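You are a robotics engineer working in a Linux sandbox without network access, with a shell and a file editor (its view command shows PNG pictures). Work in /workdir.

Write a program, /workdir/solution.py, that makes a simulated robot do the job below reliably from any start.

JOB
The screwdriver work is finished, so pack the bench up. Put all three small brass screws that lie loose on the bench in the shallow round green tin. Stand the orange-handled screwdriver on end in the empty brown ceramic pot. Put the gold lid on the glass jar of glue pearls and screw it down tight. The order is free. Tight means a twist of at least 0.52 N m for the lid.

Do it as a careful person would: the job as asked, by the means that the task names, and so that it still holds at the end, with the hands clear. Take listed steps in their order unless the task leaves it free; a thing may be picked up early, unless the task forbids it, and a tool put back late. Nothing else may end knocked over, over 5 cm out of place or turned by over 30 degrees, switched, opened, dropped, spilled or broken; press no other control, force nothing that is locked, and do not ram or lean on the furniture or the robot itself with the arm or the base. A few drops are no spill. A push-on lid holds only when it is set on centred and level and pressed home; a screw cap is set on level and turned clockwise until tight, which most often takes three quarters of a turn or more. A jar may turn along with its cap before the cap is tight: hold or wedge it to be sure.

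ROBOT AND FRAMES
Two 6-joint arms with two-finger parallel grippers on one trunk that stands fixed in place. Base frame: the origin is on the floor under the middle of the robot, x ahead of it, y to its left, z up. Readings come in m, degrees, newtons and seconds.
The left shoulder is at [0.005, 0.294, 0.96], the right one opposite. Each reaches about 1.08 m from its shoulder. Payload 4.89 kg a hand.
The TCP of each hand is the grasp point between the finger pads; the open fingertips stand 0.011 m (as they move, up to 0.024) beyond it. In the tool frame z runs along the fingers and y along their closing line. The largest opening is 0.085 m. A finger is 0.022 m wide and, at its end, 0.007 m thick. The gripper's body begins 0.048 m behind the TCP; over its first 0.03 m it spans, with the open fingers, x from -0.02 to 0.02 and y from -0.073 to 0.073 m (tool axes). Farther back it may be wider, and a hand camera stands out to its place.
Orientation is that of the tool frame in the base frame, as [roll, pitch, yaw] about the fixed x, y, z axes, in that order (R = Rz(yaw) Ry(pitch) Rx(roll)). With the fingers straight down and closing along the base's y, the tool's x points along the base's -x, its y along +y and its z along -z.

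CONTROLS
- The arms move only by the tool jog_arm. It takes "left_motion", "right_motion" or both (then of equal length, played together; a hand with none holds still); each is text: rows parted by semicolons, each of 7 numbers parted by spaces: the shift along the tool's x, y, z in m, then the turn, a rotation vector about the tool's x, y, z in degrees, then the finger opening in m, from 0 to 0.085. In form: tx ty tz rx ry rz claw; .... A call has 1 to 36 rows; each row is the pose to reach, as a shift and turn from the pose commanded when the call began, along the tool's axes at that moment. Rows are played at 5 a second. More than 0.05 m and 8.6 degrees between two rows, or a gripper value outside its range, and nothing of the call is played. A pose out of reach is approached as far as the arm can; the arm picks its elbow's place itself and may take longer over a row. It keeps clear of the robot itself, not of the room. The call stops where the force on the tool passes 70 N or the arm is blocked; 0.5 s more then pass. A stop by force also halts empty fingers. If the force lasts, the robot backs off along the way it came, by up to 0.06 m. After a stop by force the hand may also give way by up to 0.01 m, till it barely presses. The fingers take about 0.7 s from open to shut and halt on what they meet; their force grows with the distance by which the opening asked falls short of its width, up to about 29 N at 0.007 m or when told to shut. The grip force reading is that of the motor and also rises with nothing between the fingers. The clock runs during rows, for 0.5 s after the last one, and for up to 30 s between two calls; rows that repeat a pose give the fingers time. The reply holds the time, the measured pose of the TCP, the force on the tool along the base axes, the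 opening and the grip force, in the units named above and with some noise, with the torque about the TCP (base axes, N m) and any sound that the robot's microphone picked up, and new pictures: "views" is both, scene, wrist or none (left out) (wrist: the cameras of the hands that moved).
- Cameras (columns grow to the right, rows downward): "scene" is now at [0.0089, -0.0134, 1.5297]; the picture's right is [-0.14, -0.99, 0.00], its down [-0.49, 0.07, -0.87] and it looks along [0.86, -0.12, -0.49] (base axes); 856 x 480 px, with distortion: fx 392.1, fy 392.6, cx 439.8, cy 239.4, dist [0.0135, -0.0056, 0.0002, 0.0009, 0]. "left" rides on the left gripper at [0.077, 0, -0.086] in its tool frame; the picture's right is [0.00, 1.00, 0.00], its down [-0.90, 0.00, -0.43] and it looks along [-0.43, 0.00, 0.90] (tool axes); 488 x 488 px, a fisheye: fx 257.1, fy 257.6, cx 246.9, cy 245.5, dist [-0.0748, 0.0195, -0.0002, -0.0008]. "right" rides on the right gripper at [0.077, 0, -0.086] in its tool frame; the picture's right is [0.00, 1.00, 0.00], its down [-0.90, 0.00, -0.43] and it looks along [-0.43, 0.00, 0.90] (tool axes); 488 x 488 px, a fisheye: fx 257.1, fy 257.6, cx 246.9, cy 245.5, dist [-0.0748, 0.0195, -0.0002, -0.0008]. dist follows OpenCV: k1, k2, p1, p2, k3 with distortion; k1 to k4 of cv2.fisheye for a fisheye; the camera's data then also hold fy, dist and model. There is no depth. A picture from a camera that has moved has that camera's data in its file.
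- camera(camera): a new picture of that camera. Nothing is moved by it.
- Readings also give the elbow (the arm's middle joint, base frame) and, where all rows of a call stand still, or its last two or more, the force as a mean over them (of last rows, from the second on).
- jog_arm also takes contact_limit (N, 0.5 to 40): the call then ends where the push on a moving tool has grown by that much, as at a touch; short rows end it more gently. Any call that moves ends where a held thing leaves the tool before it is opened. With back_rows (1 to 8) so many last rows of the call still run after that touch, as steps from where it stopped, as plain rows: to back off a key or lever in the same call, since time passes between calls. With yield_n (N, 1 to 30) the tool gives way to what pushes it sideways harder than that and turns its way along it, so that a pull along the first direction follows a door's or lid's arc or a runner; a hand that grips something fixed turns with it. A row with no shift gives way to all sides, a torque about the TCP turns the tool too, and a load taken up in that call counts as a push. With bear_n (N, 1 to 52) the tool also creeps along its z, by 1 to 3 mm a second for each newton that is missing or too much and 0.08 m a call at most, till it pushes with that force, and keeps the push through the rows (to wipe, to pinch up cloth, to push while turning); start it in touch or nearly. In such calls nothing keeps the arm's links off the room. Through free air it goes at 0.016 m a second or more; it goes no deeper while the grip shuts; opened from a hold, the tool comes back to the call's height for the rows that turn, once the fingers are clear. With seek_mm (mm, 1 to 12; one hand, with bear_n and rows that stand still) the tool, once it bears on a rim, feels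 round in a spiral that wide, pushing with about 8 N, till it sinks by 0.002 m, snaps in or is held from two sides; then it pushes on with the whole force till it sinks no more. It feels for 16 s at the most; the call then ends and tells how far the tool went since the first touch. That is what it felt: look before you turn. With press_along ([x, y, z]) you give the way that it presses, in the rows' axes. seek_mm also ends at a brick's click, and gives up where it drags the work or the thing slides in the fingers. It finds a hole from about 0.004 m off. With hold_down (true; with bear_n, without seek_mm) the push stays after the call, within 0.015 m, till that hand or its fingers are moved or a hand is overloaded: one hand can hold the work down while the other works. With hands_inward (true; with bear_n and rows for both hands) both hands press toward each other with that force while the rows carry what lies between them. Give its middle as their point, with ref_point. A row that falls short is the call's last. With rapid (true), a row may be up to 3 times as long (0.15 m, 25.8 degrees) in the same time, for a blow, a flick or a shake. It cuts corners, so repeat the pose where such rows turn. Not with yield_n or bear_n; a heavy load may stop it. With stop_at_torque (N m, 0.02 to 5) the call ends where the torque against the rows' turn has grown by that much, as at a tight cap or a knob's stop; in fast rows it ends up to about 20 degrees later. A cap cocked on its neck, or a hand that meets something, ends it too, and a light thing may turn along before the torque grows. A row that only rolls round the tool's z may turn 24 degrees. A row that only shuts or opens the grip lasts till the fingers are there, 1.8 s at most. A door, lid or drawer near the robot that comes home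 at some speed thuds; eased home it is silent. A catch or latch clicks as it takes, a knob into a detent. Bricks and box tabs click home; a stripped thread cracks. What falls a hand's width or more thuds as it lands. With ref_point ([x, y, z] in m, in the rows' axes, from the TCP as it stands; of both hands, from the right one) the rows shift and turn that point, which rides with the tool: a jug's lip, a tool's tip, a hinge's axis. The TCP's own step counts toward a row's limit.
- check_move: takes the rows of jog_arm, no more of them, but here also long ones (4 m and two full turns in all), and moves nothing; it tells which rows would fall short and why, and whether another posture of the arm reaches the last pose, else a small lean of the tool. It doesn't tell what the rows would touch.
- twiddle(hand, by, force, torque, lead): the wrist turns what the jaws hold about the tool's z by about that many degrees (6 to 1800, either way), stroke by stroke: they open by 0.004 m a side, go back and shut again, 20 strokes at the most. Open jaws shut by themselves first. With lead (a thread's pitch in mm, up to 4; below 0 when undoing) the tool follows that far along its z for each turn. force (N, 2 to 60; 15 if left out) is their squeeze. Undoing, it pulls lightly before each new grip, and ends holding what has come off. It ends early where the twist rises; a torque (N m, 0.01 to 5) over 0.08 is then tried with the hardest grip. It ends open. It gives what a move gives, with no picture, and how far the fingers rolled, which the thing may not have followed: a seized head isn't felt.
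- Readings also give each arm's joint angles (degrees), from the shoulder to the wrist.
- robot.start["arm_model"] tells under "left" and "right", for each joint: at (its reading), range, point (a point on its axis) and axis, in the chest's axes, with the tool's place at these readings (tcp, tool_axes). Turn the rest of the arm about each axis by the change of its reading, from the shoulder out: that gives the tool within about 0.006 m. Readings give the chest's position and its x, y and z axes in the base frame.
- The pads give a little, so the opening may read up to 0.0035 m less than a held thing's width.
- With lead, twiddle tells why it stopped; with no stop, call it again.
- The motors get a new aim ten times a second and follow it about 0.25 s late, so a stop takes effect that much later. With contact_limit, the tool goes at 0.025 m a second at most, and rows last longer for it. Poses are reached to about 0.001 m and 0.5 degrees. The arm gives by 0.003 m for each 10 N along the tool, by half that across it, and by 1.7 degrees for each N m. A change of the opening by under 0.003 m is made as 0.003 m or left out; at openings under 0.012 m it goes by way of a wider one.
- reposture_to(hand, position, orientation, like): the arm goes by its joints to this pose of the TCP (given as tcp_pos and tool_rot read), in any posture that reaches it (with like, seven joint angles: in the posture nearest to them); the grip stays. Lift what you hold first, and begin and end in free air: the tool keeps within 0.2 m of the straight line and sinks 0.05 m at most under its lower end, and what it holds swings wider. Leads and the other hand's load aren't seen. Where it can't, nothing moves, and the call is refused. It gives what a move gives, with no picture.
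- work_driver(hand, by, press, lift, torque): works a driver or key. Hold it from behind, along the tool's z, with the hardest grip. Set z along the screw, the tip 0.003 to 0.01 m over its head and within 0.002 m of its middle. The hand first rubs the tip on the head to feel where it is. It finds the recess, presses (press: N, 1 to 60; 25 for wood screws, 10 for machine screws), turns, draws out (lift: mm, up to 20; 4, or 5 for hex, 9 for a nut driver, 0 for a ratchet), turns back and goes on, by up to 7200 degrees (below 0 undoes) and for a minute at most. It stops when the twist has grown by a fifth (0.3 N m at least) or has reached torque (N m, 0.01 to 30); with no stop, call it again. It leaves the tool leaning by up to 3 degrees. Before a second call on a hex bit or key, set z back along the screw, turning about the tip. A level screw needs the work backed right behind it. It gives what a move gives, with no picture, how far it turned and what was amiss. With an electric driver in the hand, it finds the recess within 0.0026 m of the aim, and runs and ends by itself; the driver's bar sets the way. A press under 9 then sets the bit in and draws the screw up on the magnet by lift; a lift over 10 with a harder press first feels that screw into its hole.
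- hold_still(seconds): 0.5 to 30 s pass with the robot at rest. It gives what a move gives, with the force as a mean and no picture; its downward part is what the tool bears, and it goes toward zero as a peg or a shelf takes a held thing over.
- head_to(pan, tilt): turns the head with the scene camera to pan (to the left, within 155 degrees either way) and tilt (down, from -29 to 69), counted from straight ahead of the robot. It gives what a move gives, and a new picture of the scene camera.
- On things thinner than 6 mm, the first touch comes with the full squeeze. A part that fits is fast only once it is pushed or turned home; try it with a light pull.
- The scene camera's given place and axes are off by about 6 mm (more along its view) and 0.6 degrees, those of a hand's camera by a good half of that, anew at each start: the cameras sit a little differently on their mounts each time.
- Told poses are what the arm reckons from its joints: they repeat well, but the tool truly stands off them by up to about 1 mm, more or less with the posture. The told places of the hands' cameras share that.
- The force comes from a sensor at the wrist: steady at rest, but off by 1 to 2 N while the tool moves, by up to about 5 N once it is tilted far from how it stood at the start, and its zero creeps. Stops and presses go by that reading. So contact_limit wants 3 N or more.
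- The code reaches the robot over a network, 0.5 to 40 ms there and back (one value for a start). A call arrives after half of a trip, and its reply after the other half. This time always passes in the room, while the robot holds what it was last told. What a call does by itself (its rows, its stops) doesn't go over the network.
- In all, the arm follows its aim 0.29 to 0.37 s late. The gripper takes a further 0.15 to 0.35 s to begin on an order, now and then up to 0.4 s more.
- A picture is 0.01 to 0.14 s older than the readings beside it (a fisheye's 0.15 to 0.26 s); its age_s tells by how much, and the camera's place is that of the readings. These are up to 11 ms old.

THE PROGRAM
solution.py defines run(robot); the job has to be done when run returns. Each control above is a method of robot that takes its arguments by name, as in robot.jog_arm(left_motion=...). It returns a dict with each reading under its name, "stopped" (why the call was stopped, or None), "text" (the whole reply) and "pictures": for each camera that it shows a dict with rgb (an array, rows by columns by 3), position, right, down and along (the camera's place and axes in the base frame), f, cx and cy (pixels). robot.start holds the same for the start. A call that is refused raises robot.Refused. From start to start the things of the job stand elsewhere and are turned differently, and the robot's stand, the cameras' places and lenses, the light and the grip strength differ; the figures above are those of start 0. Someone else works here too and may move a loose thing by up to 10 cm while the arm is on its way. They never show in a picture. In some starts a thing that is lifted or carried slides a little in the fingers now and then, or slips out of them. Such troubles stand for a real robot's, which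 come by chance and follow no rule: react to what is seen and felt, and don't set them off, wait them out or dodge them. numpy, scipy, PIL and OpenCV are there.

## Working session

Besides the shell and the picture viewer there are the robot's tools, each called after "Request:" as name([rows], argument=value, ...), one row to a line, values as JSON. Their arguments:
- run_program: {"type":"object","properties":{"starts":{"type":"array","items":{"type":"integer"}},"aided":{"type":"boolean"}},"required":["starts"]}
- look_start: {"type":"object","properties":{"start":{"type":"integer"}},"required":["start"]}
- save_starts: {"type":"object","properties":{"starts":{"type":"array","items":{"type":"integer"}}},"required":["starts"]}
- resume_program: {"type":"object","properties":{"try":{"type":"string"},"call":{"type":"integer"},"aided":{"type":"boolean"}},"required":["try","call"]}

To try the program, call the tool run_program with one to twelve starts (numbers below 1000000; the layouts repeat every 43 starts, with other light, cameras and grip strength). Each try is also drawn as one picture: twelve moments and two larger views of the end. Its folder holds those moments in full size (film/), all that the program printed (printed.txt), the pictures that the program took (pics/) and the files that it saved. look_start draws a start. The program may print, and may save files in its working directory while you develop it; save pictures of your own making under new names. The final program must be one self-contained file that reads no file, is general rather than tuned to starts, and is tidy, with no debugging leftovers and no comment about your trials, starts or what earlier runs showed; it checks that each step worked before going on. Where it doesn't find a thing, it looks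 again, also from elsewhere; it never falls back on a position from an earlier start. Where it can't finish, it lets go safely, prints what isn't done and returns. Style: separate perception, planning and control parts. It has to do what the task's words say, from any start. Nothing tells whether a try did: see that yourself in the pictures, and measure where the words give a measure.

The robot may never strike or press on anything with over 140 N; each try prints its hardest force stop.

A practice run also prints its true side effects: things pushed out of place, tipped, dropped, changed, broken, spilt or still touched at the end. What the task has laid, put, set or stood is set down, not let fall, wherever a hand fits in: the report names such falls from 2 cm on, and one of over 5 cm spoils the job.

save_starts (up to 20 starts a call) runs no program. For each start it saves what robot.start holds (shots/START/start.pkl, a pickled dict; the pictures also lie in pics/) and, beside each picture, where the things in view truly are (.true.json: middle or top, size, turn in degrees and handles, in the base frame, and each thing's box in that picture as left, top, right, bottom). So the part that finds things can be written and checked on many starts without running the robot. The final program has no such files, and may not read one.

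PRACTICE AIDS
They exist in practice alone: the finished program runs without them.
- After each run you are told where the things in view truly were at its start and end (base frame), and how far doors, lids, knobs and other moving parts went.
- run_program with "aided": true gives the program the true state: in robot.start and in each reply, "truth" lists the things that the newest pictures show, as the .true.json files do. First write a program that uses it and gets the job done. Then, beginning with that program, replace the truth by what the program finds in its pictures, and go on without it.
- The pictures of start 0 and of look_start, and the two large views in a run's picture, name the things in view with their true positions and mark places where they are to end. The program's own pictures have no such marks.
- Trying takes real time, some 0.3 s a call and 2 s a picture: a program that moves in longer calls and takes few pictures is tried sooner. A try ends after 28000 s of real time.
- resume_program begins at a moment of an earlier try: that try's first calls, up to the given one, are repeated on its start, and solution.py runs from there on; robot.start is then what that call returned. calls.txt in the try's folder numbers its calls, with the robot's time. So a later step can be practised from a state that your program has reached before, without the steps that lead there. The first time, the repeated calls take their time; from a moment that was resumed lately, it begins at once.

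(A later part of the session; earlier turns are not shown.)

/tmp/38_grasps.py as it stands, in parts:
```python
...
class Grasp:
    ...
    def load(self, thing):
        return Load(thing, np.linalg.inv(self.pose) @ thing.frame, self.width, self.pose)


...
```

```bash
cd /workdir && sed -n '137,150p;160,171p;286,297p' runs/039_start120/trace.txt | cut -c1-190; echo; echo == 37; sed -n '65,76p;86,98p;108,126p' runs/039_start37/trace.txt | cut -c1-190; echo == 80;  sed -n '142,150p;162,173p;270,290p' runs/039_start80/trace.txt | cut -c1-190
```

```text
    70 201s r jog 4  (0.8056 -0.0280 0.0837 h154 l-8 r-5) w0.0440 [0.0, -0.4, -0.3] g0 Tz 0.03 
    71 206s r jog 23 c (0.8140 -0.0264 0.0268 h154 l-8 r-5) w0.0440 [-0.7, 0.3, 1.1] g0 Tz 0.03 stopped in row 22 (right hand): the force on the tool changed by as much as was asked; the com
    72 207s r jog 2  (0.8141 -0.0266 0.0267 h154 l-8 r-5) w0.0440 [-0.7, -0.5, 3.2] g0 Tz 0.03 
    73 camera right pic 24
  PINCH before pic 24 screw-tip in tool mm [-4.3 -0.4 -2.8] yaw rel -66 tilt 0 z 0.005 w 0.044
    74 209s r jog 3  (0.8144 -0.0257 0.0272 h154 l-8 r-5) w0.0389 [1.1, 1.6, 4.3] g2 Tz 0.05 
    75 211s r jog 3  (0.8144 -0.0256 0.0280 h154 l-8 r-5) w0.0325 [-0.6, 1.4, 5.7] g2 Tz 0.08 
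    76 212s r jog 3  (0.8144 -0.0257 0.0285 h154 l-8 r-6) w0.0269 [-0.4, 1.4, 5.1] g2 Tz 0.05 
    77 214s r jog 3  (0.8146 -0.0256 0.0286 h154 l-8 r-5) w0.0213 [0.3, 2.2, 6.9] g4 Tz 0.01 
    78 216s r jog 3  (0.8146 -0.0252 0.0299 h154 l-8 r-5) w0.0151 [0.5, 3.6, 8.2] g2 Tz 0.02 
    79 camera right pic 25
  PINCH after pic 25 screw-tip in tool mm [-3.7  5.5  0. ] yaw rel -60 tilt 5 z 0.005 w 0.0151
    80 218s r jog 3  (0.8145 -0.0251 0.0303 h154 l-8 r-5) w0.0448 [0.6, -0.5, -0.5] g0 Tz 0.03 
    81 220s r jog 6  (0.8044 -0.0273 0.0840 h154 l-8 r-5) w0.0448 [0.4, -0.5, -0.7] g0 Tz 0.02 
    84 259s r jog 4  (0.8104 -0.0354 0.0834 h167 l0 r-5) w0.0487 [0.1, 0.5, -0.5] g0 Tz -0.01 
    85 264s r jog 23 c (0.8109 -0.0304 0.0238 h167 l0 r-5) w0.0487 [0.5, 0.3, 1.0] g0 Tz 0.02 stopped in row 22 (right hand): the force on the tool changed by as much as was asked; the comma
    86 265s r jog 2  (0.8109 -0.0303 0.0237 h167 l0 r-5) w0.0487 [0.3, 0.5, 3.3] g0 Tz 0.01 
    87 camera right pic 27
  PINCH before pic 27 screw-tip in tool mm [-0.4 -0.7 -5.4] yaw rel -72 tilt 9 z 0.005 w 0.0487
    88 266s r jog 3  (0.8106 -0.0314 0.0244 h167 l0 r-5) w0.0423 [-0.7, -2.3, 4.7] g2 Tz -0.02 
    89 268s r jog 3  (0.8106 -0.0314 0.0251 h167 l0 r-5) w0.0372 [-1.2, -2.2, 4.8] g2 Tz -0.02 
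    90 270s r jog 3  (0.8107 -0.0312 0.0254 h167 l0 r-5) w0.0308 [-2.8, -2.2, 6.1] g2 Tz -0.05 
    91 camera right pic 28
  PINCH after pic 28 screw-tip in tool mm [-0.2 -0.5 -3.7] yaw rel -73 tilt 9 z 0.005 w 0.0308
    92 272s r jog 3  (0.8107 -0.0314 0.0255 h167 l0 r-5) w0.0484 [0.1, 0.3, -0.3] g0 Tz -0.01 
    93 274s r jog 5  (0.8097 -0.0354 0.0821 h167 l0 r-5) w0.0484 [0.3, 0.1, -0.1] g0 Tz -0.01 
    153 580s r jog 4  (0.8104 -0.0361 0.0836 h174 l0 r-5) w0.0484 [-0.7, 0.0, -0.3] g0 Tz 0.0 
    154 585s r jog 23 c (0.8111 -0.0316 0.0241 h174 l0 r-5) w0.0484 [-0.3, -0.6, 0.8] g0 Tz -0.01 stopped in row 22 (right hand): the force on the tool changed by as much as was asked; the c
    155 586s r jog 2  (0.8111 -0.0316 0.0241 h174 l0 r-5) w0.0484 [-0.3, -0.1, 3.3] g0 Tz -0.01 
    156 camera right pic 51
  PINCH before pic 51 screw-tip in tool mm [-0.3  0.1 -5. ] yaw rel -80 tilt 9 z 0.005 w 0.0484
    157 588s r jog 3  (0.8111 -0.0322 0.0243 h174 l0 r-5) w0.0428 [-1.2, -2.1, 4.7] g1 Tz -0.01 
    158 590s r jog 3  (0.8109 -0.0322 0.0248 h174 l0 r-4) w0.0364 [-0.8, -2.7, 4.4] g2 Tz 0.0 
    159 592s r jog 3  (0.8108 -0.0328 0.0252 h174 l0 r-5) w0.0311 [-1.5, -4.0, 5.9] g2 Tz -0.01 
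    160 camera right pic 52
  PINCH after pic 52 screw-tip in tool mm [-0.  -0.2 -3.9] yaw rel -80 tilt 9 z 0.005 w 0.0311
    161 594s r jog 3  (0.8107 -0.0329 0.0253 h174 l0 r-4) w0.0487 [-0.4, -0.3, -0.6] g0 Tz -0.02 
    162 596s r jog 5  (0.8106 -0.0370 0.0818 h174 l0 r-5) w0.0487 [-0.2, -0.3, -0.7] g0 Tz 0.0 

== 37
    34 131s r jog 21  (0.7653 0.1066 0.0825 h86 l0 r-5) w0.0565 [-0.5, 0.0, 0.3] g0 Tz 0.01 
    35 136s r jog 23 c (0.7713 0.1071 0.0224 h85 l0 r-5) w0.0565 [-0.7, -0.2, 1.1] g0 Tz 0.02 stopped in row 23 (right hand): the force on the tool changed by as much as was asked; the comma
    36 137s r jog 2  (0.7713 0.1071 0.0223 h85 l0 r-5) w0.0565 [0.2, 0.3, 3.9] g0 Tz 0.03 
    37 camera right pic 15
  PINCH before pic 15 screw-tip in tool mm [-9.7 -7.3 -6.2] yaw rel 135 tilt 0 z 0.005 w 0.0565
    38 139s r jog 3  (0.7706 0.1070 0.0233 h85 l0 r-5) w0.0508 [-2.6, -0.4, 5.3] g2 Tz 0.01 
    39 141s r jog 3  (0.7699 0.1068 0.0240 h85 l0 r-5) w0.0443 [-3.6, 0.0, 7.4] g3 Tz 0.0 
    40 142s r jog 3  (0.7702 0.1068 0.0243 h85 l0 r-4) w0.0392 [-4.4, -0.1, 8.2] g3 Tz 0.0 
    41 camera right pic 16
  PINCH after pic 16 screw-tip in tool mm [-10.1  -8.4  -4.2] yaw rel 135 tilt 0 z 0.005 w 0.0392
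    42 145s r jog 3  (0.7699 0.1066 0.0244 h85 l0 r-4) w0.0565 [-0.3, 0.0, -0.2] g0 Tz 0.0 
    43 146s r jog 5  (0.7663 0.1073 0.0802 h85 l0 r-5) w0.0565 [-0.3, 0.1, 0.3] g0 Tz -0.01 
    46 176s r jog 4  (0.7765 0.1133 0.0848 h69 l8 r-5) w0.0443 [0.2, -0.2, -0.2] g0 Tz 0.0 
    47 180s r jog 23 c (0.7832 0.1200 0.0252 h69 l8 r-5) w0.0443 [0.2, -0.7, 1.4] g0 Tz 0.02 stopped in row 22 (right hand): the force on the tool changed by as much as was asked; the comman
    48 182s r jog 2  (0.7832 0.1200 0.0252 h69 l8 r-5) w0.0443 [1.0, -0.3, 3.0] g0 Tz 0.02 
    49 camera right pic 18
  PINCH before pic 18 screw-tip in tool mm [ 7.4  2.2 -5. ] yaw rel 151 tilt 0 z 0.005 w 0.0443
    50 183s r jog 3  (0.7822 0.1203 0.0258 h69 l8 r-5) w0.0389 [-2.5, -0.6, 5.5] g1 Tz 0.01 
    51 185s r jog 3  (0.7821 0.1203 0.0262 h69 l8 r-5) w0.0320 [-2.5, -0.7, 5.4] g0 Tz 0.0 
    52 187s r jog 3  (0.7821 0.1205 0.0265 h69 l8 r-5) w0.0263 [-2.6, 0.0, 5.5] g2 Tz -0.02 
    53 188s r jog 3  (0.7818 0.1206 0.0265 h69 l8 r-5) w0.0209 [-3.6, -0.2, 6.4] g1 Tz 0.0 
    54 camera right pic 19
  PINCH after pic 19 screw-tip in tool mm [ 7.5  0.8 -3.5] yaw rel 151 tilt 0 z 0.005 w 0.0209
    55 190s r jog 3  (0.7817 0.1206 0.0266 h69 l8 r-5) w0.0443 [0.1, -0.7, -0.1] g0 Tz 0.03 
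    56 192s r jog 6  (0.7750 0.1140 0.0834 h69 l8 r-5) w0.0443 [0.5, -0.3, -0.2] g0 Tz 0.01 
    59 233s r jog 4  (0.7684 0.1187 0.0865 h-104 l0 r10) w0.0403 [-0.7, 0.1, -0.2] g0 Tz 0.0 
    60 238s r jog 23 c (0.7783 0.1168 0.0265 h-104 l0 r10) w0.0403 [-0.7, 0.2, 0.9] g0 Tz 0.02 stopped in row 23 (right hand): the force on the tool changed by as much as was asked; the comm
    61 239s r jog 2  (0.7779 0.1169 0.0263 h-104 l0 r10) w0.0407 [-0.8, 0.2, 4.8] g0 Tz 0.03 
    62 camera right pic 21
  PINCH before pic 21 screw-tip in tool mm [-0.2 -0.6 -2.7] yaw rel -36 tilt 0 z 0.005 w 0.0407
    63 241s r jog 3  (0.7775 0.1172 0.0265 h-104 l0 r10) w0.0338 [-3.6, -0.4, 5.7] g2 Tz 0.01 
    64 243s r jog 3  (0.7772 0.1173 0.0265 h-104 l0 r10) w0.0284 [-3.3, 0.3, 6.0] g1 Tz 0.0 
    65 244s r jog 3  (0.7773 0.1173 0.0264 h-104 l0 r10) w0.0223 [-3.6, -0.1, 6.0] g1 Tz 0.01 
    66 246s r jog 3  (0.7771 0.1174 0.0261 h-104 l0 r10) w0.0155 [-3.1, 0.3, 6.7] g1 Tz 0.02 
    67 248s r jog 3  (0.7782 0.1169 0.0266 h-104 l0 r10) w0.0065 [-0.7, 0.9, 6.7] g40 Tz 0.01 
    68 camera right pic 22
  PINCH after pic 22 screw-tip in tool mm [-2.   0.4 -2.2] yaw rel -3 tilt 10 z 0.005 w 0.0065
    69 249s r jog 4  (0.7782 0.1167 0.0401 h-104 l0 r10) w0.0065 [-1.0, 0.1, -0.6] g41 Tz 0.0 
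place cpu 119
    70 253s r jog 19  (0.7251 0.0170 0.1307 h-113 l0 r10) w0.0000 [-0.9, 0.8, 0.2] g34 Tz 0.01 heard: thud stopped in row 12 (right hand): the held thing left the tool; the commanded pose is
    71 255s r jog 3  (0.7250 0.0169 0.1309 h-113 l0 r10) w0.0169 [-1.0, 0.9, 0.1] g0 Tz 0.01 
    72 258s r jog 9  (0.7147 0.0201 0.1895 h-113 l0 r10) w0.0169 [-0.9, 0.2, -0.8] g0 Tz 0.0 
!! place the screw slipped in the fingers 
!! pack_screws the screw slipped in the fingers 
== 80
    72 212s r jog 21  (0.7670 0.1084 0.0830 h84 l0 r-5) w0.0524 [-0.8, -0.6, 0.7] g0 Tz 0.02 
    73 218s r jog 23 c (0.7723 0.1082 0.0213 h83 l0 r-5) w0.0524 [0.1, 0.3, 3.7] g0 Tz 0.02 
    74 218s r jog 2  (0.7720 0.1083 0.0210 h83 l0 r-5) w0.0529 [-0.5, 0.3, 7.2] g1 Tz 0.02 
    75 camera right pic 25
  PINCH before pic 25 screw-tip in tool mm [-8.7 -6.7 -7.6] yaw rel 137 tilt 0 z 0.005 w 0.0529
    76 220s r jog 3  (0.7709 0.1081 0.0220 h83 l0 r-4) w0.0465 [-4.6, 0.0, 9.0] g3 Tz -0.01 
    77 camera right pic 26
  PINCH after pic 26 screw-tip in tool mm [-8.9 -7.8 -6.5] yaw rel 137 tilt 0 z 0.005 w 0.0465
    78 222s r jog 3  (0.7708 0.1078 0.0221 h83 l0 r-4) w0.0529 [-0.5, -0.5, 0.5] g0 Tz 0.01 
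    83 266s r jog 4  (0.7671 0.1077 0.0835 h-95 l0 r5) w0.0529 [0.0, -0.3, -0.5] g0 Tz 0.0 
    84 271s r jog 23 c (0.7716 0.1081 0.0216 h-95 l0 r5) w0.0529 [-0.5, -0.8, 1.1] g0 Tz 0.02 stopped in row 23 (right hand): the force on the tool changed by as much as was asked; the comma
    85 272s r jog 2  (0.7716 0.1081 0.0215 h-95 l0 r5) w0.0529 [0.2, -0.7, 3.6] g0 Tz 0.02 
    86 camera right pic 28
  PINCH before pic 28 screw-tip in tool mm [ 8.7  7.3 -7. ] yaw rel -45 tilt 0 z 0.005 w 0.0529
    87 274s r jog 3  (0.7709 0.1081 0.0223 h-95 l0 r5) w0.0459 [-1.9, -0.5, 4.9] g1 Tz 0.03 
    88 276s r jog 3  (0.7704 0.1083 0.0229 h-95 l0 r5) w0.0403 [-2.8, -1.1, 6.6] g2 Tz 0.03 
    89 277s r jog 3  (0.7704 0.1082 0.0233 h-95 l0 r5) w0.0339 [-2.8, -1.2, 6.6] g1 Tz 0.0 
    90 279s r jog 3  (0.7699 0.1083 0.0234 h-95 l0 r5) w0.0288 [-4.2, -1.1, 8.1] g2 Tz 0.05 
    91 camera right pic 29
  PINCH after pic 29 screw-tip in tool mm [ 8.6  8.9 -5. ] yaw rel -46 tilt 0 z 0.005 w 0.0288
    92 281s r jog 3  (0.7706 0.1083 0.0235 h-94 l0 r5) w0.0521 [-0.7, -0.6, -0.2] g0 Tz 0.01 
    135 522s r jog 4  (0.7648 0.1195 0.0868 h100 l-8 r-10) w0.0445 [-0.7, -0.6, -0.6] g0 Tz 0.03 
    136 527s r jog 23 c (0.7759 0.1117 0.0257 h99 l-8 r-10) w0.0445 [-0.6, -0.7, 0.7] g0 Tz 0.02 stopped in row 23 (right hand): the force on the tool changed by as much as was asked; the co
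    137 528s r jog 2  (0.7757 0.1117 0.0256 h99 l-8 r-10) w0.0448 [-0.9, -0.9, 4.6] g0 Tz 0.02 
    138 camera right pic 49
  PINCH before pic 49 screw-tip in tool mm [-6.2 -2.4 -3.5] yaw rel 120 tilt 0 z 0.005 w 0.0448
    139 530s r jog 3  (0.7751 0.1117 0.0260 h99 l-8 r-10) w0.0381 [-2.8, -1.1, 5.9] g1 Tz 0.04 
    140 531s r jog 3  (0.7750 0.1118 0.0261 h99 l-8 r-10) w0.0325 [-3.1, -1.6, 5.9] g2 Tz 0.06 
    141 532s r jog 3  (0.7747 0.1119 0.0261 h99 l-8 r-10) w0.0263 [-3.7, -1.2, 6.3] g2 Tz 0.04 
    142 534s r jog 3  (0.7756 0.1122 0.0258 h99 l-7 r-10) w0.0199 [-3.7, -1.3, 5.2] g1 Tz 0.05 
    143 536s r jog 3  (0.7761 0.1113 0.0256 h99 l-8 r-10) w0.0143 [-2.5, -0.6, 6.6] g2 Tz 0.03 
    144 542s r jog 3  (0.7763 0.1120 0.0282 h99 l-8 r-11) w0.0036 [-1.9, -0.5, 10.7] g10 Tz 0.02 
    145 camera right pic 50
  PINCH after pic 50 screw-tip in tool mm [  3.2 -11.    3.2] yaw rel 99 tilt 78 z 0.004 w 0.0036
    146 543s r jog 4  (0.7759 0.1120 0.0395 h99 l-8 r-10) w0.0000 [-1.1, -0.7, -0.5] g1 Tz 0.03 stopped in row 4 (right hand): the held thing left the tool; the commanded pose is now the mea
    147 544s r jog 3  (0.7759 0.1120 0.0395 h99 l-8 r-10) w0.0140 [-1.0, -0.4, -0.7] g0 Tz 0.02 
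    148 547s r jog 9  (0.7643 0.1184 0.0977 h99 l-8 r-10) w0.0140 [-0.6, -0.6, -0.6] g0 Tz 0.02 
!! pick the screw slipped in the fingers 
!! pack_screws the screw slipped in the fingers 
survey cpu 273
    149 553s r jog 28  (0.4156 -0.6163 0.3198 h0 l0 r0) w0.0140 [0.5, 0.0, -0.5] g0 Tz -0.01 
    150 558s l jog 18  (0.7969 0.3018 0.1838 h-30 l0 r0) w0.0851 [0.1, 0.1, 0.3] g0 Tz -0.02 
```

```bash
cd /workdir && cat dev/pics.py; sed -n '126,165p' runs/039_start38/trace.txt | cut -c1-190; echo == 167; sed -n '200,220p' runs/039_start167/trace.txt | cut -c1-190
```

```text
import sys,pickle,cv2,numpy as np
run=sys.argv[1]; cols=int(sys.argv[2]); L=pickle.load(open(f'/workdir/runs/{run}/log.pkl','rb'))['log']; ims=[]
for a in sys.argv[3:]:
    k,*crop=a.split(':'); n,side,r,_=L[int(k)]; im=r['pictures'][side]['rgb'][...,::-1].copy()
    if crop:
        x,y,h=map(int,crop[0].split(',')); im=cv2.resize(im[max(y-h,0):y+h,max(x-h,0):x+h],(488,488),interpolation=cv2.INTER_CUBIC)
    cv2.putText(im,k,(5,20),0,0.6,(0,255,255),2); ims.append(im)
while len(ims)%cols: ims.append(ims[0]*0)
cv2.imwrite('/workdir/dev/v.png',np.vstack([np.hstack(ims[i:i+cols]) for i in range(0,len(ims),cols)]))
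  TIN count 2 area 282 pic 22
pick screw cpu 58
transfer screw cpu 58
  -> right (1.0330 -0.1245 0.0258 h-156 l-32 r5) o0.052 cost 6.7
    69 193s r jog 20  (1.0026 -0.1336 0.0785 h-156 l-32 r5) w0.0524 [0.1, 0.2, -0.1] g0 Tz 0.04 
    70 camera right pic 23
review cpu 62
relocate screw cpu 63
  -> screw (1.0380 -0.1160 h-114) fit 0.88 err (-2 -2) z0.005 yaw+2 tilt0
transfer screw cpu 64
  -> right (1.0329 -0.1247 0.0235 h-158 l-32 r0) o0.052 cost 6.2
    71 201s r jog 4  (1.0037 -0.1363 0.0736 h-158 l-32 r0) w0.0524 [-0.3, 0.5, -0.2] g0 Tz 0.01 
    72 204s r jog 23 c (1.0220 -0.1289 0.0418 h-158 l-32 r0) w0.0524 [0.5, 0.2, 1.0] g0 Tz 0.09 stopped in row 11 (right hand): the force on the tool changed by as much as was asked; the com
    73 205s r jog 3  (1.0219 -0.1292 0.0419 h-158 l-32 r0) w0.0524 [-0.2, 0.1, 0.7] g0 Tz 0.06 
    74 207s r jog 5  (0.9935 -0.1417 0.0922 h-158 l-32 r0) w0.0524 [-0.3, 0.2, -0.3] g0 Tz 0.02 
transfer screw cpu 69
  -> right (1.0400 -0.1095 0.0252 h-147 l-40 r-5) o0.052 cost 11.5
    75 215s r jog 6  (1.0097 -0.1347 0.0717 h-147 l-40 r-5) w0.0524 [-1.0, -0.1, -0.5] g0 Tz 0.01 
    76 camera right pic 24
review cpu 75
relocate screw cpu 75
  -> screw (1.0385 -0.1165 h-116) fit 0.92 err (-1 -2) z0.005 yaw+1 tilt0
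transfer screw cpu 76
  -> right (1.0407 -0.1101 0.0252 h-148 l-40 r-5) o0.052 cost 10.7
    77 224s r jog 4  (1.0115 -0.1346 0.0707 h-148 l-40 r-4) w0.0524 [-0.8, -0.4, -0.4] g0 Tz 0.05 
    78 229s r jog 23 c (1.0415 -0.1084 0.0236 h-148 l-40 r-5) w0.0524 [-1.9, -0.6, 2.2] g0 Tz 0.0 
    79 230s r jog 2  (1.0420 -0.1083 0.0235 h-148 l-40 r-5) w0.0524 [-1.0, 0.2, 5.1] g0 Tz 0.03 
    80 camera right pic 25
  PINCH before pic 25 screw-tip in tool mm [-15.5   4.7 -13.4] yaw rel 28 tilt 0 z 0.005 w 0.0524
    81 232s r jog 3  (1.0427 -0.1098 0.0239 h-148 l-40 r-4) w0.0473 [0.3, -3.3, 4.7] g2 Tz 0.02 
    82 234s r jog 3  (1.0430 -0.1097 0.0244 h-149 l-40 r-5) w0.0408 [-1.0, -3.3, 4.8] g2 Tz -0.01 
    83 236s r jog 3  (1.0430 -0.1100 0.0247 h-148 l-40 r-5) w0.0343 [0.9, -2.6, 5.1] g2 Tz -0.03 
    84 237s r jog 3  (1.0426 -0.1098 0.0250 h-149 l-40 r-5) w0.0286 [0.3, -3.5, 6.0] g2 Tz 0.0 
    85 239s r jog 3  (1.0429 -0.1099 0.0250 h-148 l-40 r-4) w0.0228 [-0.5, -3.6, 6.3] g1 Tz -0.02 
    86 240s r jog 3  (1.0430 -0.1103 0.0251 h-149 l-40 r-5) w0.0163 [1.9, -3.1, 6.0] g2 Tz 0.0 
    87 camera right pic 26
  PINCH after pic 26 screw-tip in tool mm [-16.4   2.6 -11.9] yaw rel 29 tilt 0 z 0.005 w 0.0163
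    88 243s r jog 3  (1.0430 -0.1104 0.0252 h-148 l-40 r-5) w0.0520 [-0.6, -0.3, -0.2] g0 Tz 0.04 
    89 244s r jog 5  (1.0122 -0.1326 0.0665 h-149 l-40 r-6) w0.0520 [-0.5, 0.4, -0.5] g0 Tz 0.0 
transfer screw cpu 83
== 167
    94 306s r jog 4  (0.9952 -0.1027 0.0719 h-178 l-40 r10) w0.0441 [-1.0, -2.5, 0.4] g0 Tz 0.22 
    95 310s r jog 23 c (1.0351 -0.1132 0.0275 h-178 l-40 r10) w0.0441 [-0.1, -2.1, 2.0] g0 Tz 0.15 stopped in row 23 (right hand): the force on the tool changed by as much as was asked; the 
    96 312s r jog 2  (1.0350 -0.1132 0.0274 h-178 l-40 r10) w0.0441 [-0.8, -2.8, 4.6] g0 Tz 0.17 
    97 camera right pic 31
  PINCH before pic 31 screw-tip in tool mm [-10.7  -2.5  -4. ] yaw rel 68 tilt 0 z 0.005 w 0.0441
    98 313s r jog 3  (1.0345 -0.1116 0.0275 h-179 l-40 r9) w0.0383 [-1.1, -0.2, 5.4] g1 Tz 0.17 
    99 315s r jog 3  (1.0345 -0.1111 0.0277 h-178 l-40 r10) w0.0328 [-1.1, 0.6, 5.5] g1 Tz 0.17 
    100 316s r jog 3  (1.0344 -0.1120 0.0276 h-178 l-41 r9) w0.0261 [-1.5, 0.4, 4.6] g1 Tz 0.17 
    101 318s r jog 3  (1.0345 -0.1129 0.0276 h-178 l-40 r10) w0.0203 [-0.2, -2.0, 5.0] g0 Tz 0.16 
    102 319s r jog 3  (1.0342 -0.1124 0.0276 h-178 l-40 r10) w0.0107 [-0.6, -0.8, 4.9] g2 Tz 0.12 
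    103 326s r jog 3  (1.0346 -0.1123 0.0288 h-178 l-40 r10) w0.0032 [-0.1, -1.9, 7.5] g10 Tz 0.16 
    104 camera right pic 32
  PINCH after pic 32 screw-tip in tool mm [-11.3  -0.9  -2.4] yaw rel 25 tilt 48 z 0.005 w 0.0032
    105 326s r jog 4  (1.0347 -0.1129 0.0408 h-179 l-40 r10) w0.0000 [-0.4, -2.1, 0.3] g25 Tz 0.15 stopped in row 3 (right hand): the held thing left the tool; the commanded pose is now the 
    106 328s r jog 3  (1.0348 -0.1129 0.0406 h-179 l-40 r10) w0.0139 [-0.3, -2.1, 0.1] g0 Tz 0.15 
    107 330s r jog 9  (0.9965 -0.1038 0.0865 h-179 l-40 r10) w0.0139 [0.0, -2.2, 0.7] g0 Tz 0.17 
!! pick the screw slipped in the fingers 
!! pack_screws the screw slipped in the fingers 
survey cpu 138
    108 337s r jog 31  (0.4171 -0.6153 0.3195 h0 l0 r0) w0.0139 [0.5, 0.3, 0.0] g0 Tz -0.02 
    109 342s l jog 16  (0.7868 0.4017 0.1834 h-30 l0 r0) w0.0853 [0.3, -0.8, 0.1] g0 Tz 0.01 
```

```bash
cd /workdir && python3 dev/pics.py 039_start38 3 23 24 25 26 49 50
```

```text
(no output)
```

View /workdir/dev/v.png

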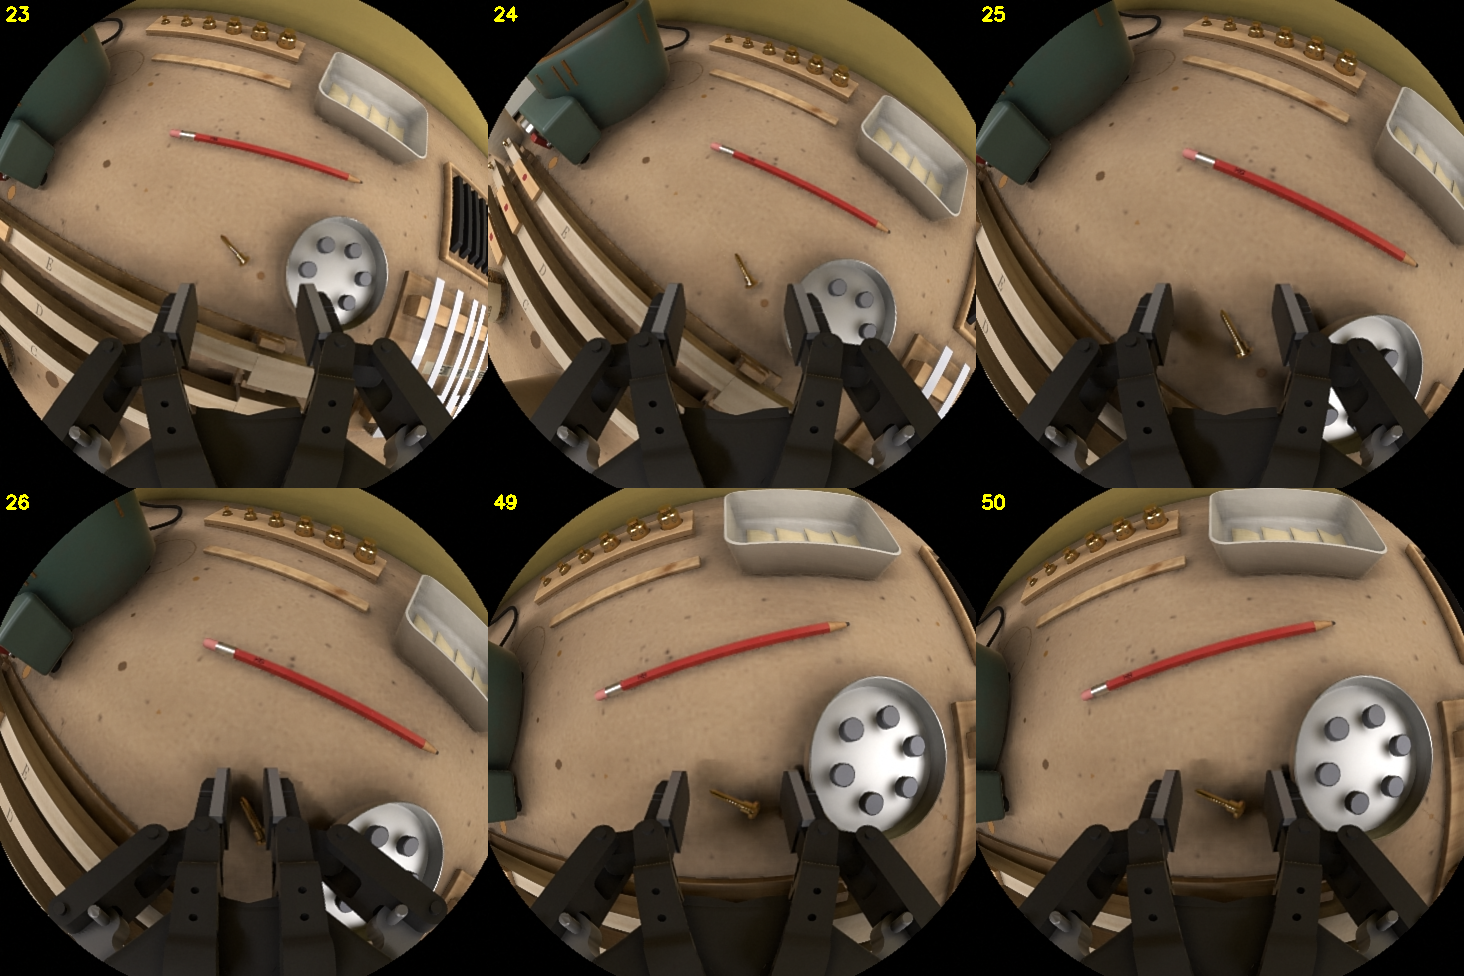

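```bash
cd /workdir && cat > /tmp/rel.py <<'EOF'
import pickle,numpy as np,cv2,sys
ims=[]
for run,c in (('039_start38',(1.04,-0.114)),('039_start81',(1.04,-0.114)),('039_start124',(1.04,-0.114)),('039_start167',(1.04,-0.114)),('039_start120',(0.814,-0.024)),('039_start34',(0.814,-0.024)),('039_start37',(0.78,0.116)),('039_start80',(0.78,0.116))):
    R=pickle.load(open(f'/workdir/runs/{run}/log.pkl','rb'))['relief']
    i,j=round((c[0]-0.52)/0.002),round((c[1]+0.72)/0.002)
    P=np.pad(R,80)[i+80-60:i+80+60,j+80-60:j+80+60][::-1,::-1]
    im=cv2.applyColorMap(np.clip(P/0.06*255,0,255).astype('u1'),cv2.COLORMAP_JET); im[P==0]=40
    im=cv2.resize(im,(360,360),interpolation=cv2.INTER_NEAREST); cv2.circle(im,(180,180),22,(255,255,255),1); cv2.putText(im,run,(5,20),0,0.6,(255,255,255),1); ims.append(im)
    print(run,np.unique(P.round(3)))
cv2.imwrite('/workdir/dev/v.png',np.vstack([np.hstack(ims[:4]),np.hstack(ims[4:])]))
EOF
python3 /tmp/rel.py
```

```text
039_start38 [0.    0.012 0.015 0.018 0.021 0.042 0.045]
039_start81 [0.    0.006 0.009 0.012 0.015 0.018 0.021 0.024 0.027 0.042 0.045]
039_start124 [0.    0.006 0.009 0.012 0.015 0.018 0.021 0.024 0.027 0.045]
039_start167 [0.    0.006 0.009 0.012 0.015 0.018 0.021 0.024 0.042 0.045]
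039_start120 [0.    0.042 0.045 0.048 0.051]
039_start34 [0.    0.039 0.042 0.045 0.048 0.051 0.057 0.063 0.069 0.075 0.081 0.087
 0.093]
039_start37 [0.    0.045 0.048 0.051]
039_start80 [0.    0.042 0.045 0.048 0.051]
```

View /workdir/dev/v.png

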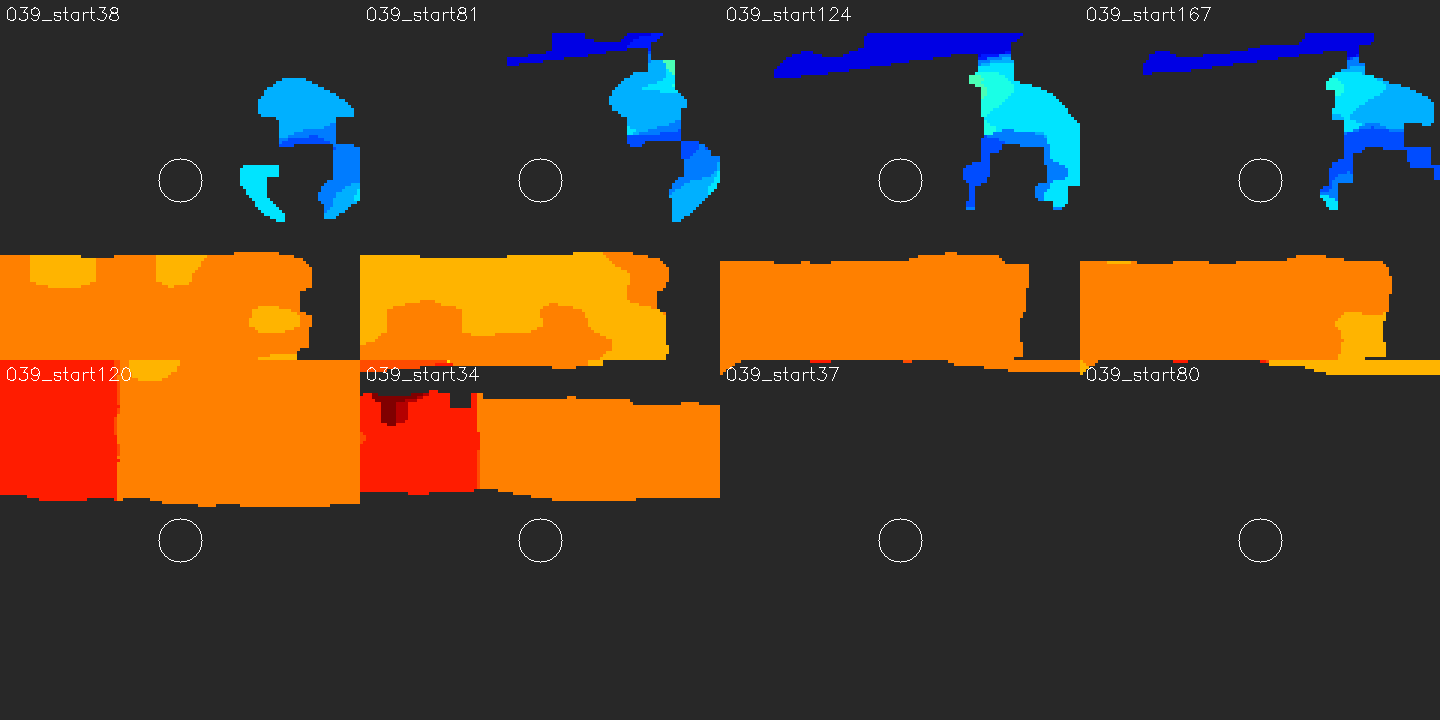

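```bash
cd /workdir && for s in 124 167 81; do echo == $s; awk 'NR>124 && NR<290' runs/039_start$s/trace.txt | grep -E "jog [0-9]+ c |cost|-> screw|PINCH" | cut -c1-140; done
```

```text
== 124
  -> right (1.0346 -0.1227 0.0228 h-153 l-32 r0) o0.052 cost 7.3
  -> screw (1.0390 -0.1130 h-117) fit 0.93 err (-1 1) z0.005 yaw-1 tilt0
  -> right (1.0339 -0.1228 0.0251 h-161 l-32 r-5) o0.052 cost 5.3
    72 203s r jog 23 c (1.0241 -0.1279 0.0450 h-161 l-32 r-5) w0.0520 [0.8, 1.7, 0.0] g0 Tz 0.02 stopped in row 11 (right hand): the force o
  -> right (1.0316 -0.1215 0.0266 h-138 l-32 r5) o0.036 cost 7.9
  -> screw (1.0390 -0.1135 h-114) fit 0.87 err (-1 1) z0.005 yaw+2 tilt0
  -> right (1.0314 -0.1262 0.0258 h-147 l-40 r-5) o0.036 cost 8.5
    78 227s r jog 23 c (1.0243 -0.1335 0.0392 h-147 l-40 r-5) w0.0357 [1.1, 2.5, -0.3] g0 Tz 0.0 stopped in row 12 (right hand): the force o
  -> right (1.0332 -0.1225 0.0240 h-158 l-32 r0) o0.044 cost 12.9
  -> screw (1.0390 -0.1130 h-116) fit 0.89 err (-1 1) z0.005 yaw+1 tilt0
  -> right (1.0342 -0.1230 0.0251 h-159 l-32 r-5) o0.052 cost 12.1
    84 250s r jog 23 c (1.0245 -0.1285 0.0454 h-159 l-32 r-5) w0.0520 [0.8, 1.9, 0.0] g0 Tz 0.01 stopped in row 11 (right hand): the force o
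  -> right (1.0313 -0.1261 0.0249 h-126 l-40 r0) o0.028 cost 13.8
  -> screw (1.0390 -0.1135 h-117) fit 0.85 err (-1 1) z0.005 yaw-1 tilt0
  -> right (1.0340 -0.1119 0.0253 h-180 l-40 r5) o0.044 cost 11.8
  -> screw (1.0385 -0.1135 h-114) fit 0.94 err (-1 1) z0.005 yaw+2 tilt0
  -> right (1.0293 -0.1271 0.0269 h45 l32 r-5) o0.032 cost 13.3
  -> screw (1.0380 -0.1160 h-114) fit 0.90 err (-2 -2) z0.005 yaw+2 tilt0
  -> right (1.0311 -0.1249 0.0266 h45 l32 r-5) o0.036 cost 12.6
    95 307s r jog 23 c (1.0273 -0.1276 0.0348 h45 l32 r-5) w0.0361 [0.4, 1.5, 0.3] g0 Tz -0.01 stopped in row 17 (right hand): the force on 
  -> right (1.0358 -0.1168 0.0277 h172 l-32 r-10) o0.048 cost 13.2
  -> screw (1.0390 -0.1135 h-117) fit 0.95 err (-1 1) z0.005 yaw-1 tilt0
  -> right (1.0340 -0.1119 0.0253 h-180 l-40 r5) o0.044 cost 10.8
  -> screw (1.0390 -0.1125 h-116) fit 0.92 err (-1 2) z0.005 yaw+1 tilt0
  -> right (1.0340 -0.1094 0.0270 h-178 l-40 r10) o0.044 cost 14.4
    132 445s r jog 23 c (1.0352 -0.1104 0.0273 h-178 l-40 r10) w0.0439 [1.7, 0.0, -1.3] g0 Tz -0.01 stopped in row 23 (right hand): the forc
  PINCH before pic 44 screw-tip in tool mm [-10.7   0.3  -3.8] yaw rel 68 tilt 0 z 0.005 w 0.0437
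  PINCH after pic 45 screw-tip in tool mm [-16.2  -0.3  -5.7] yaw rel 14 tilt 140 z 0.002 w 0.0039
    147 471s r jog 21 c (0.6857 -0.4100 0.0307 h98 l-40 r10) w0.0039 [1.9, -1.3, 1.5] g32 Tz -0.2 stopped in row 12 (right hand): the force 
== 167
  -> right (1.0347 -0.1238 0.0239 h-154 l-32 r0) o0.044 cost 7.2
  -> screw (1.0395 -0.1155 h-116) fit 0.93 err (-0 -1) z0.005 yaw+1 tilt0
  -> right (1.0347 -0.1255 0.0251 h-159 l-32 r-5) o0.052 cost 5.8
    72 200s r jog 23 c (1.0235 -0.1312 0.0457 h-160 l-32 r-5) w0.0519 [-1.6, -0.7, 2.1] g0 Tz 0.0 stopped in row 11 (right hand): the force 
  -> right (1.0378 -0.1155 0.0258 h-148 l-40 r-5) o0.036 cost 10.5
  -> screw (1.0395 -0.1155 h-117) fit 0.92 err (-0 -1) z0.005 yaw-1 tilt0
  -> right (1.0345 -0.1139 0.0253 h-180 l-40 r5) o0.044 cost 10.2
  -> screw (1.0390 -0.1155 h-114) fit 0.92 err (-1 -1) z0.005 yaw+2 tilt0
  -> right (1.0320 -0.1237 0.0266 h33 l32 r-5) o0.036 cost 11.9
  -> screw (1.0385 -0.1150 h-113) fit 0.90 err (-1 -1) z0.005 yaw+4 tilt0
  -> right (1.0318 -0.1234 0.0266 h35 l32 r-5) o0.036 cost 11.4
    83 256s r jog 23 c (1.0297 -0.1238 0.0315 h35 l32 r-5) w0.0360 [-1.4, -1.7, 1.4] g0 Tz 0.03 stopped in row 18 (right hand): the force on
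  -> right (1.0363 -0.1178 0.0276 h172 l-32 r-10) o0.048 cost 14.5
  -> screw (1.0390 -0.1155 h-117) fit 0.94 err (-1 -1) z0.005 yaw-1 tilt0
  -> right (1.0340 -0.1139 0.0253 h-180 l-40 r5) o0.044 cost 11.2
  -> screw (1.0395 -0.1150 h-114) fit 0.92 err (-0 -1) z0.005 yaw+2 tilt0
  -> right (1.0373 -0.1178 0.0276 h170 l-32 r-10) o0.048 cost 14.5
  -> screw (1.0395 -0.1150 h-117) fit 0.92 err (-0 -1) z0.005 yaw-1 tilt0
  -> right (1.0345 -0.1134 0.0253 h-180 l-40 r5) o0.044 cost 11.1
  -> screw (1.0390 -0.1155 h-116) fit 0.93 err (-1 -1) z0.005 yaw+1 tilt0
  -> right (1.0340 -0.1124 0.0270 h-178 l-40 r10) o0.044 cost 13.8
    95 310s r jog 23 c (1.0351 -0.1132 0.0275 h-178 l-40 r10) w0.0441 [-0.1, -2.1, 2.0] g0 Tz 0.15 stopped in row 23 (right hand): the force
  PINCH before pic 31 screw-tip in tool mm [-10.7  -2.5  -4. ] yaw rel 68 tilt 0 z 0.005 w 0.0441
  PINCH after pic 32 screw-tip in tool mm [-11.3  -0.9  -2.4] yaw rel 25 tilt 48 z 0.005 w 0.0032
  -> right (1.0278 -0.1208 0.0266 h173 l-32 r-5) o0.036 cost 9.2
  -> screw (1.0400 -0.1185 h-165) fit 0.94 err (0 -2) z0.005 yaw-6 tilt45
  -> right (1.0279 -0.1222 0.0270 h174 l-32 r-5) o0.028 cost 8.1
    140 454s r jog 23 c (1.0285 -0.1220 0.0276 h174 l-32 r-5) w0.0275 [-0.7, -1.3, 1.7] g0 Tz 0.06 stopped in row 22 (right hand): the force
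  PINCH before pic 47 screw-tip in tool mm [-2.1 -4.6  1.6] yaw rel 23 tilt 45 z 0.005 w 0.0275
  PINCH after pic 48 screw-tip in tool mm [-1.9 -4.7  1.5] yaw rel 29 tilt 65 z 0.005 w 0.0104
== 81
  -> right (0.8173 -0.2679 0.0230 h62 l0 r0) o0.028 cost 0.5
  -> screw (0.8215 -0.2595 h-117) fit 0.93 err (-0 -1) z0.002 yaw+2 tilt162
  -> right (0.8173 -0.2674 0.0230 h62 l0 r0) o0.028 cost 0.4
    101 288s r jog 23 c (0.8173 -0.2678 0.0234 h62 l0 r0) w0.0283 [0.5, 0.3, 0.7] g0 Tz 0.02 stopped in row 22 (right hand): the force on th
  PINCH before pic 39 screw-tip in tool mm [-10.    0.   -2.8] yaw rel 178 tilt 162 z 0.002 w 0.0283
  PINCH after pic 40 screw-tip in tool mm [-9.3 -1.5 -2.1] yaw rel 178 tilt 159 z 0.002 w 0.0104
    112 304s r jog 21 c (0.6988 -0.4170 0.0336 h80 l0 r0) w0.0104 [0.3, 0.3, 0.8] g38 Tz 0.01 stopped in row 10 (right hand): the force on t
  -> right (1.0335 -0.1220 0.0248 h24 l32 r-5) o0.052 cost 7.4
  -> screw (1.0405 -0.1140 h-96) fit 0.76 err (1 0) z0.005 yaw+20 tilt0
  -> right (1.0364 -0.1173 0.0250 h-159 l-40 r-5) o0.044 cost 8.2
  -> screw (1.0400 -0.1150 h-114) fit 0.58 err (0 -1) z0.005 yaw+2 tilt0
  -> right (1.0349 -0.1237 0.0224 h-158 l-32 r0) o0.052 cost 6.3
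    122 346s r jog 23 c (1.0250 -0.1284 0.0425 h-158 l-32 r0) w0.0524 [1.3, -2.0, 1.3] g0 Tz 0.21 stopped in row 11 (right hand): the force 
  -> right (1.0343 -0.1223 0.0248 h22 l32 r-5) o0.052 cost 10.1
  -> screw (1.0400 -0.1140 h-93) fit 0.81 err (0 0) z0.005 yaw+24 tilt0
  -> right (1.0363 -0.1186 0.0255 h-145 l-40 r-5) o0.036 cost 11.1
  -> screw (1.0395 -0.1150 h-114) fit 0.92 err (-0 -1) z0.005 yaw+2 tilt0
  -> right (1.0338 -0.1223 0.0248 h22 l32 r-5) o0.052 cost 10.0
    132 396s r jog 23 c (1.0251 -0.1237 0.0402 h22 l32 r-5) w0.0521 [0.3, -2.7, 0.6] g0 Tz 0.18 stopped in row 12 (right hand): the force on
  -> right (1.0354 -0.1198 0.0258 h-147 l-40 r-5) o0.032 cost 13.9
  -> screw (1.0400 -0.1150 h-113) fit 0.89 err (0 -1) z0.005 yaw+4 tilt0
  -> right (1.0361 -0.1199 0.0258 h-145 l-40 r-5) o0.032 cost 13.1
    140 433s r jog 23 c (1.0377 -0.1187 0.0257 h-145 l-40 r-5) w0.0319 [0.9, -2.9, 0.1] g0 Tz 0.24 stopped in row 23 (right hand): the force
  PINCH before pic 50 screw-tip in tool mm [-9.8 -1.  -5.4] yaw rel 25 tilt 0 z 0.005 w 0.0319
```

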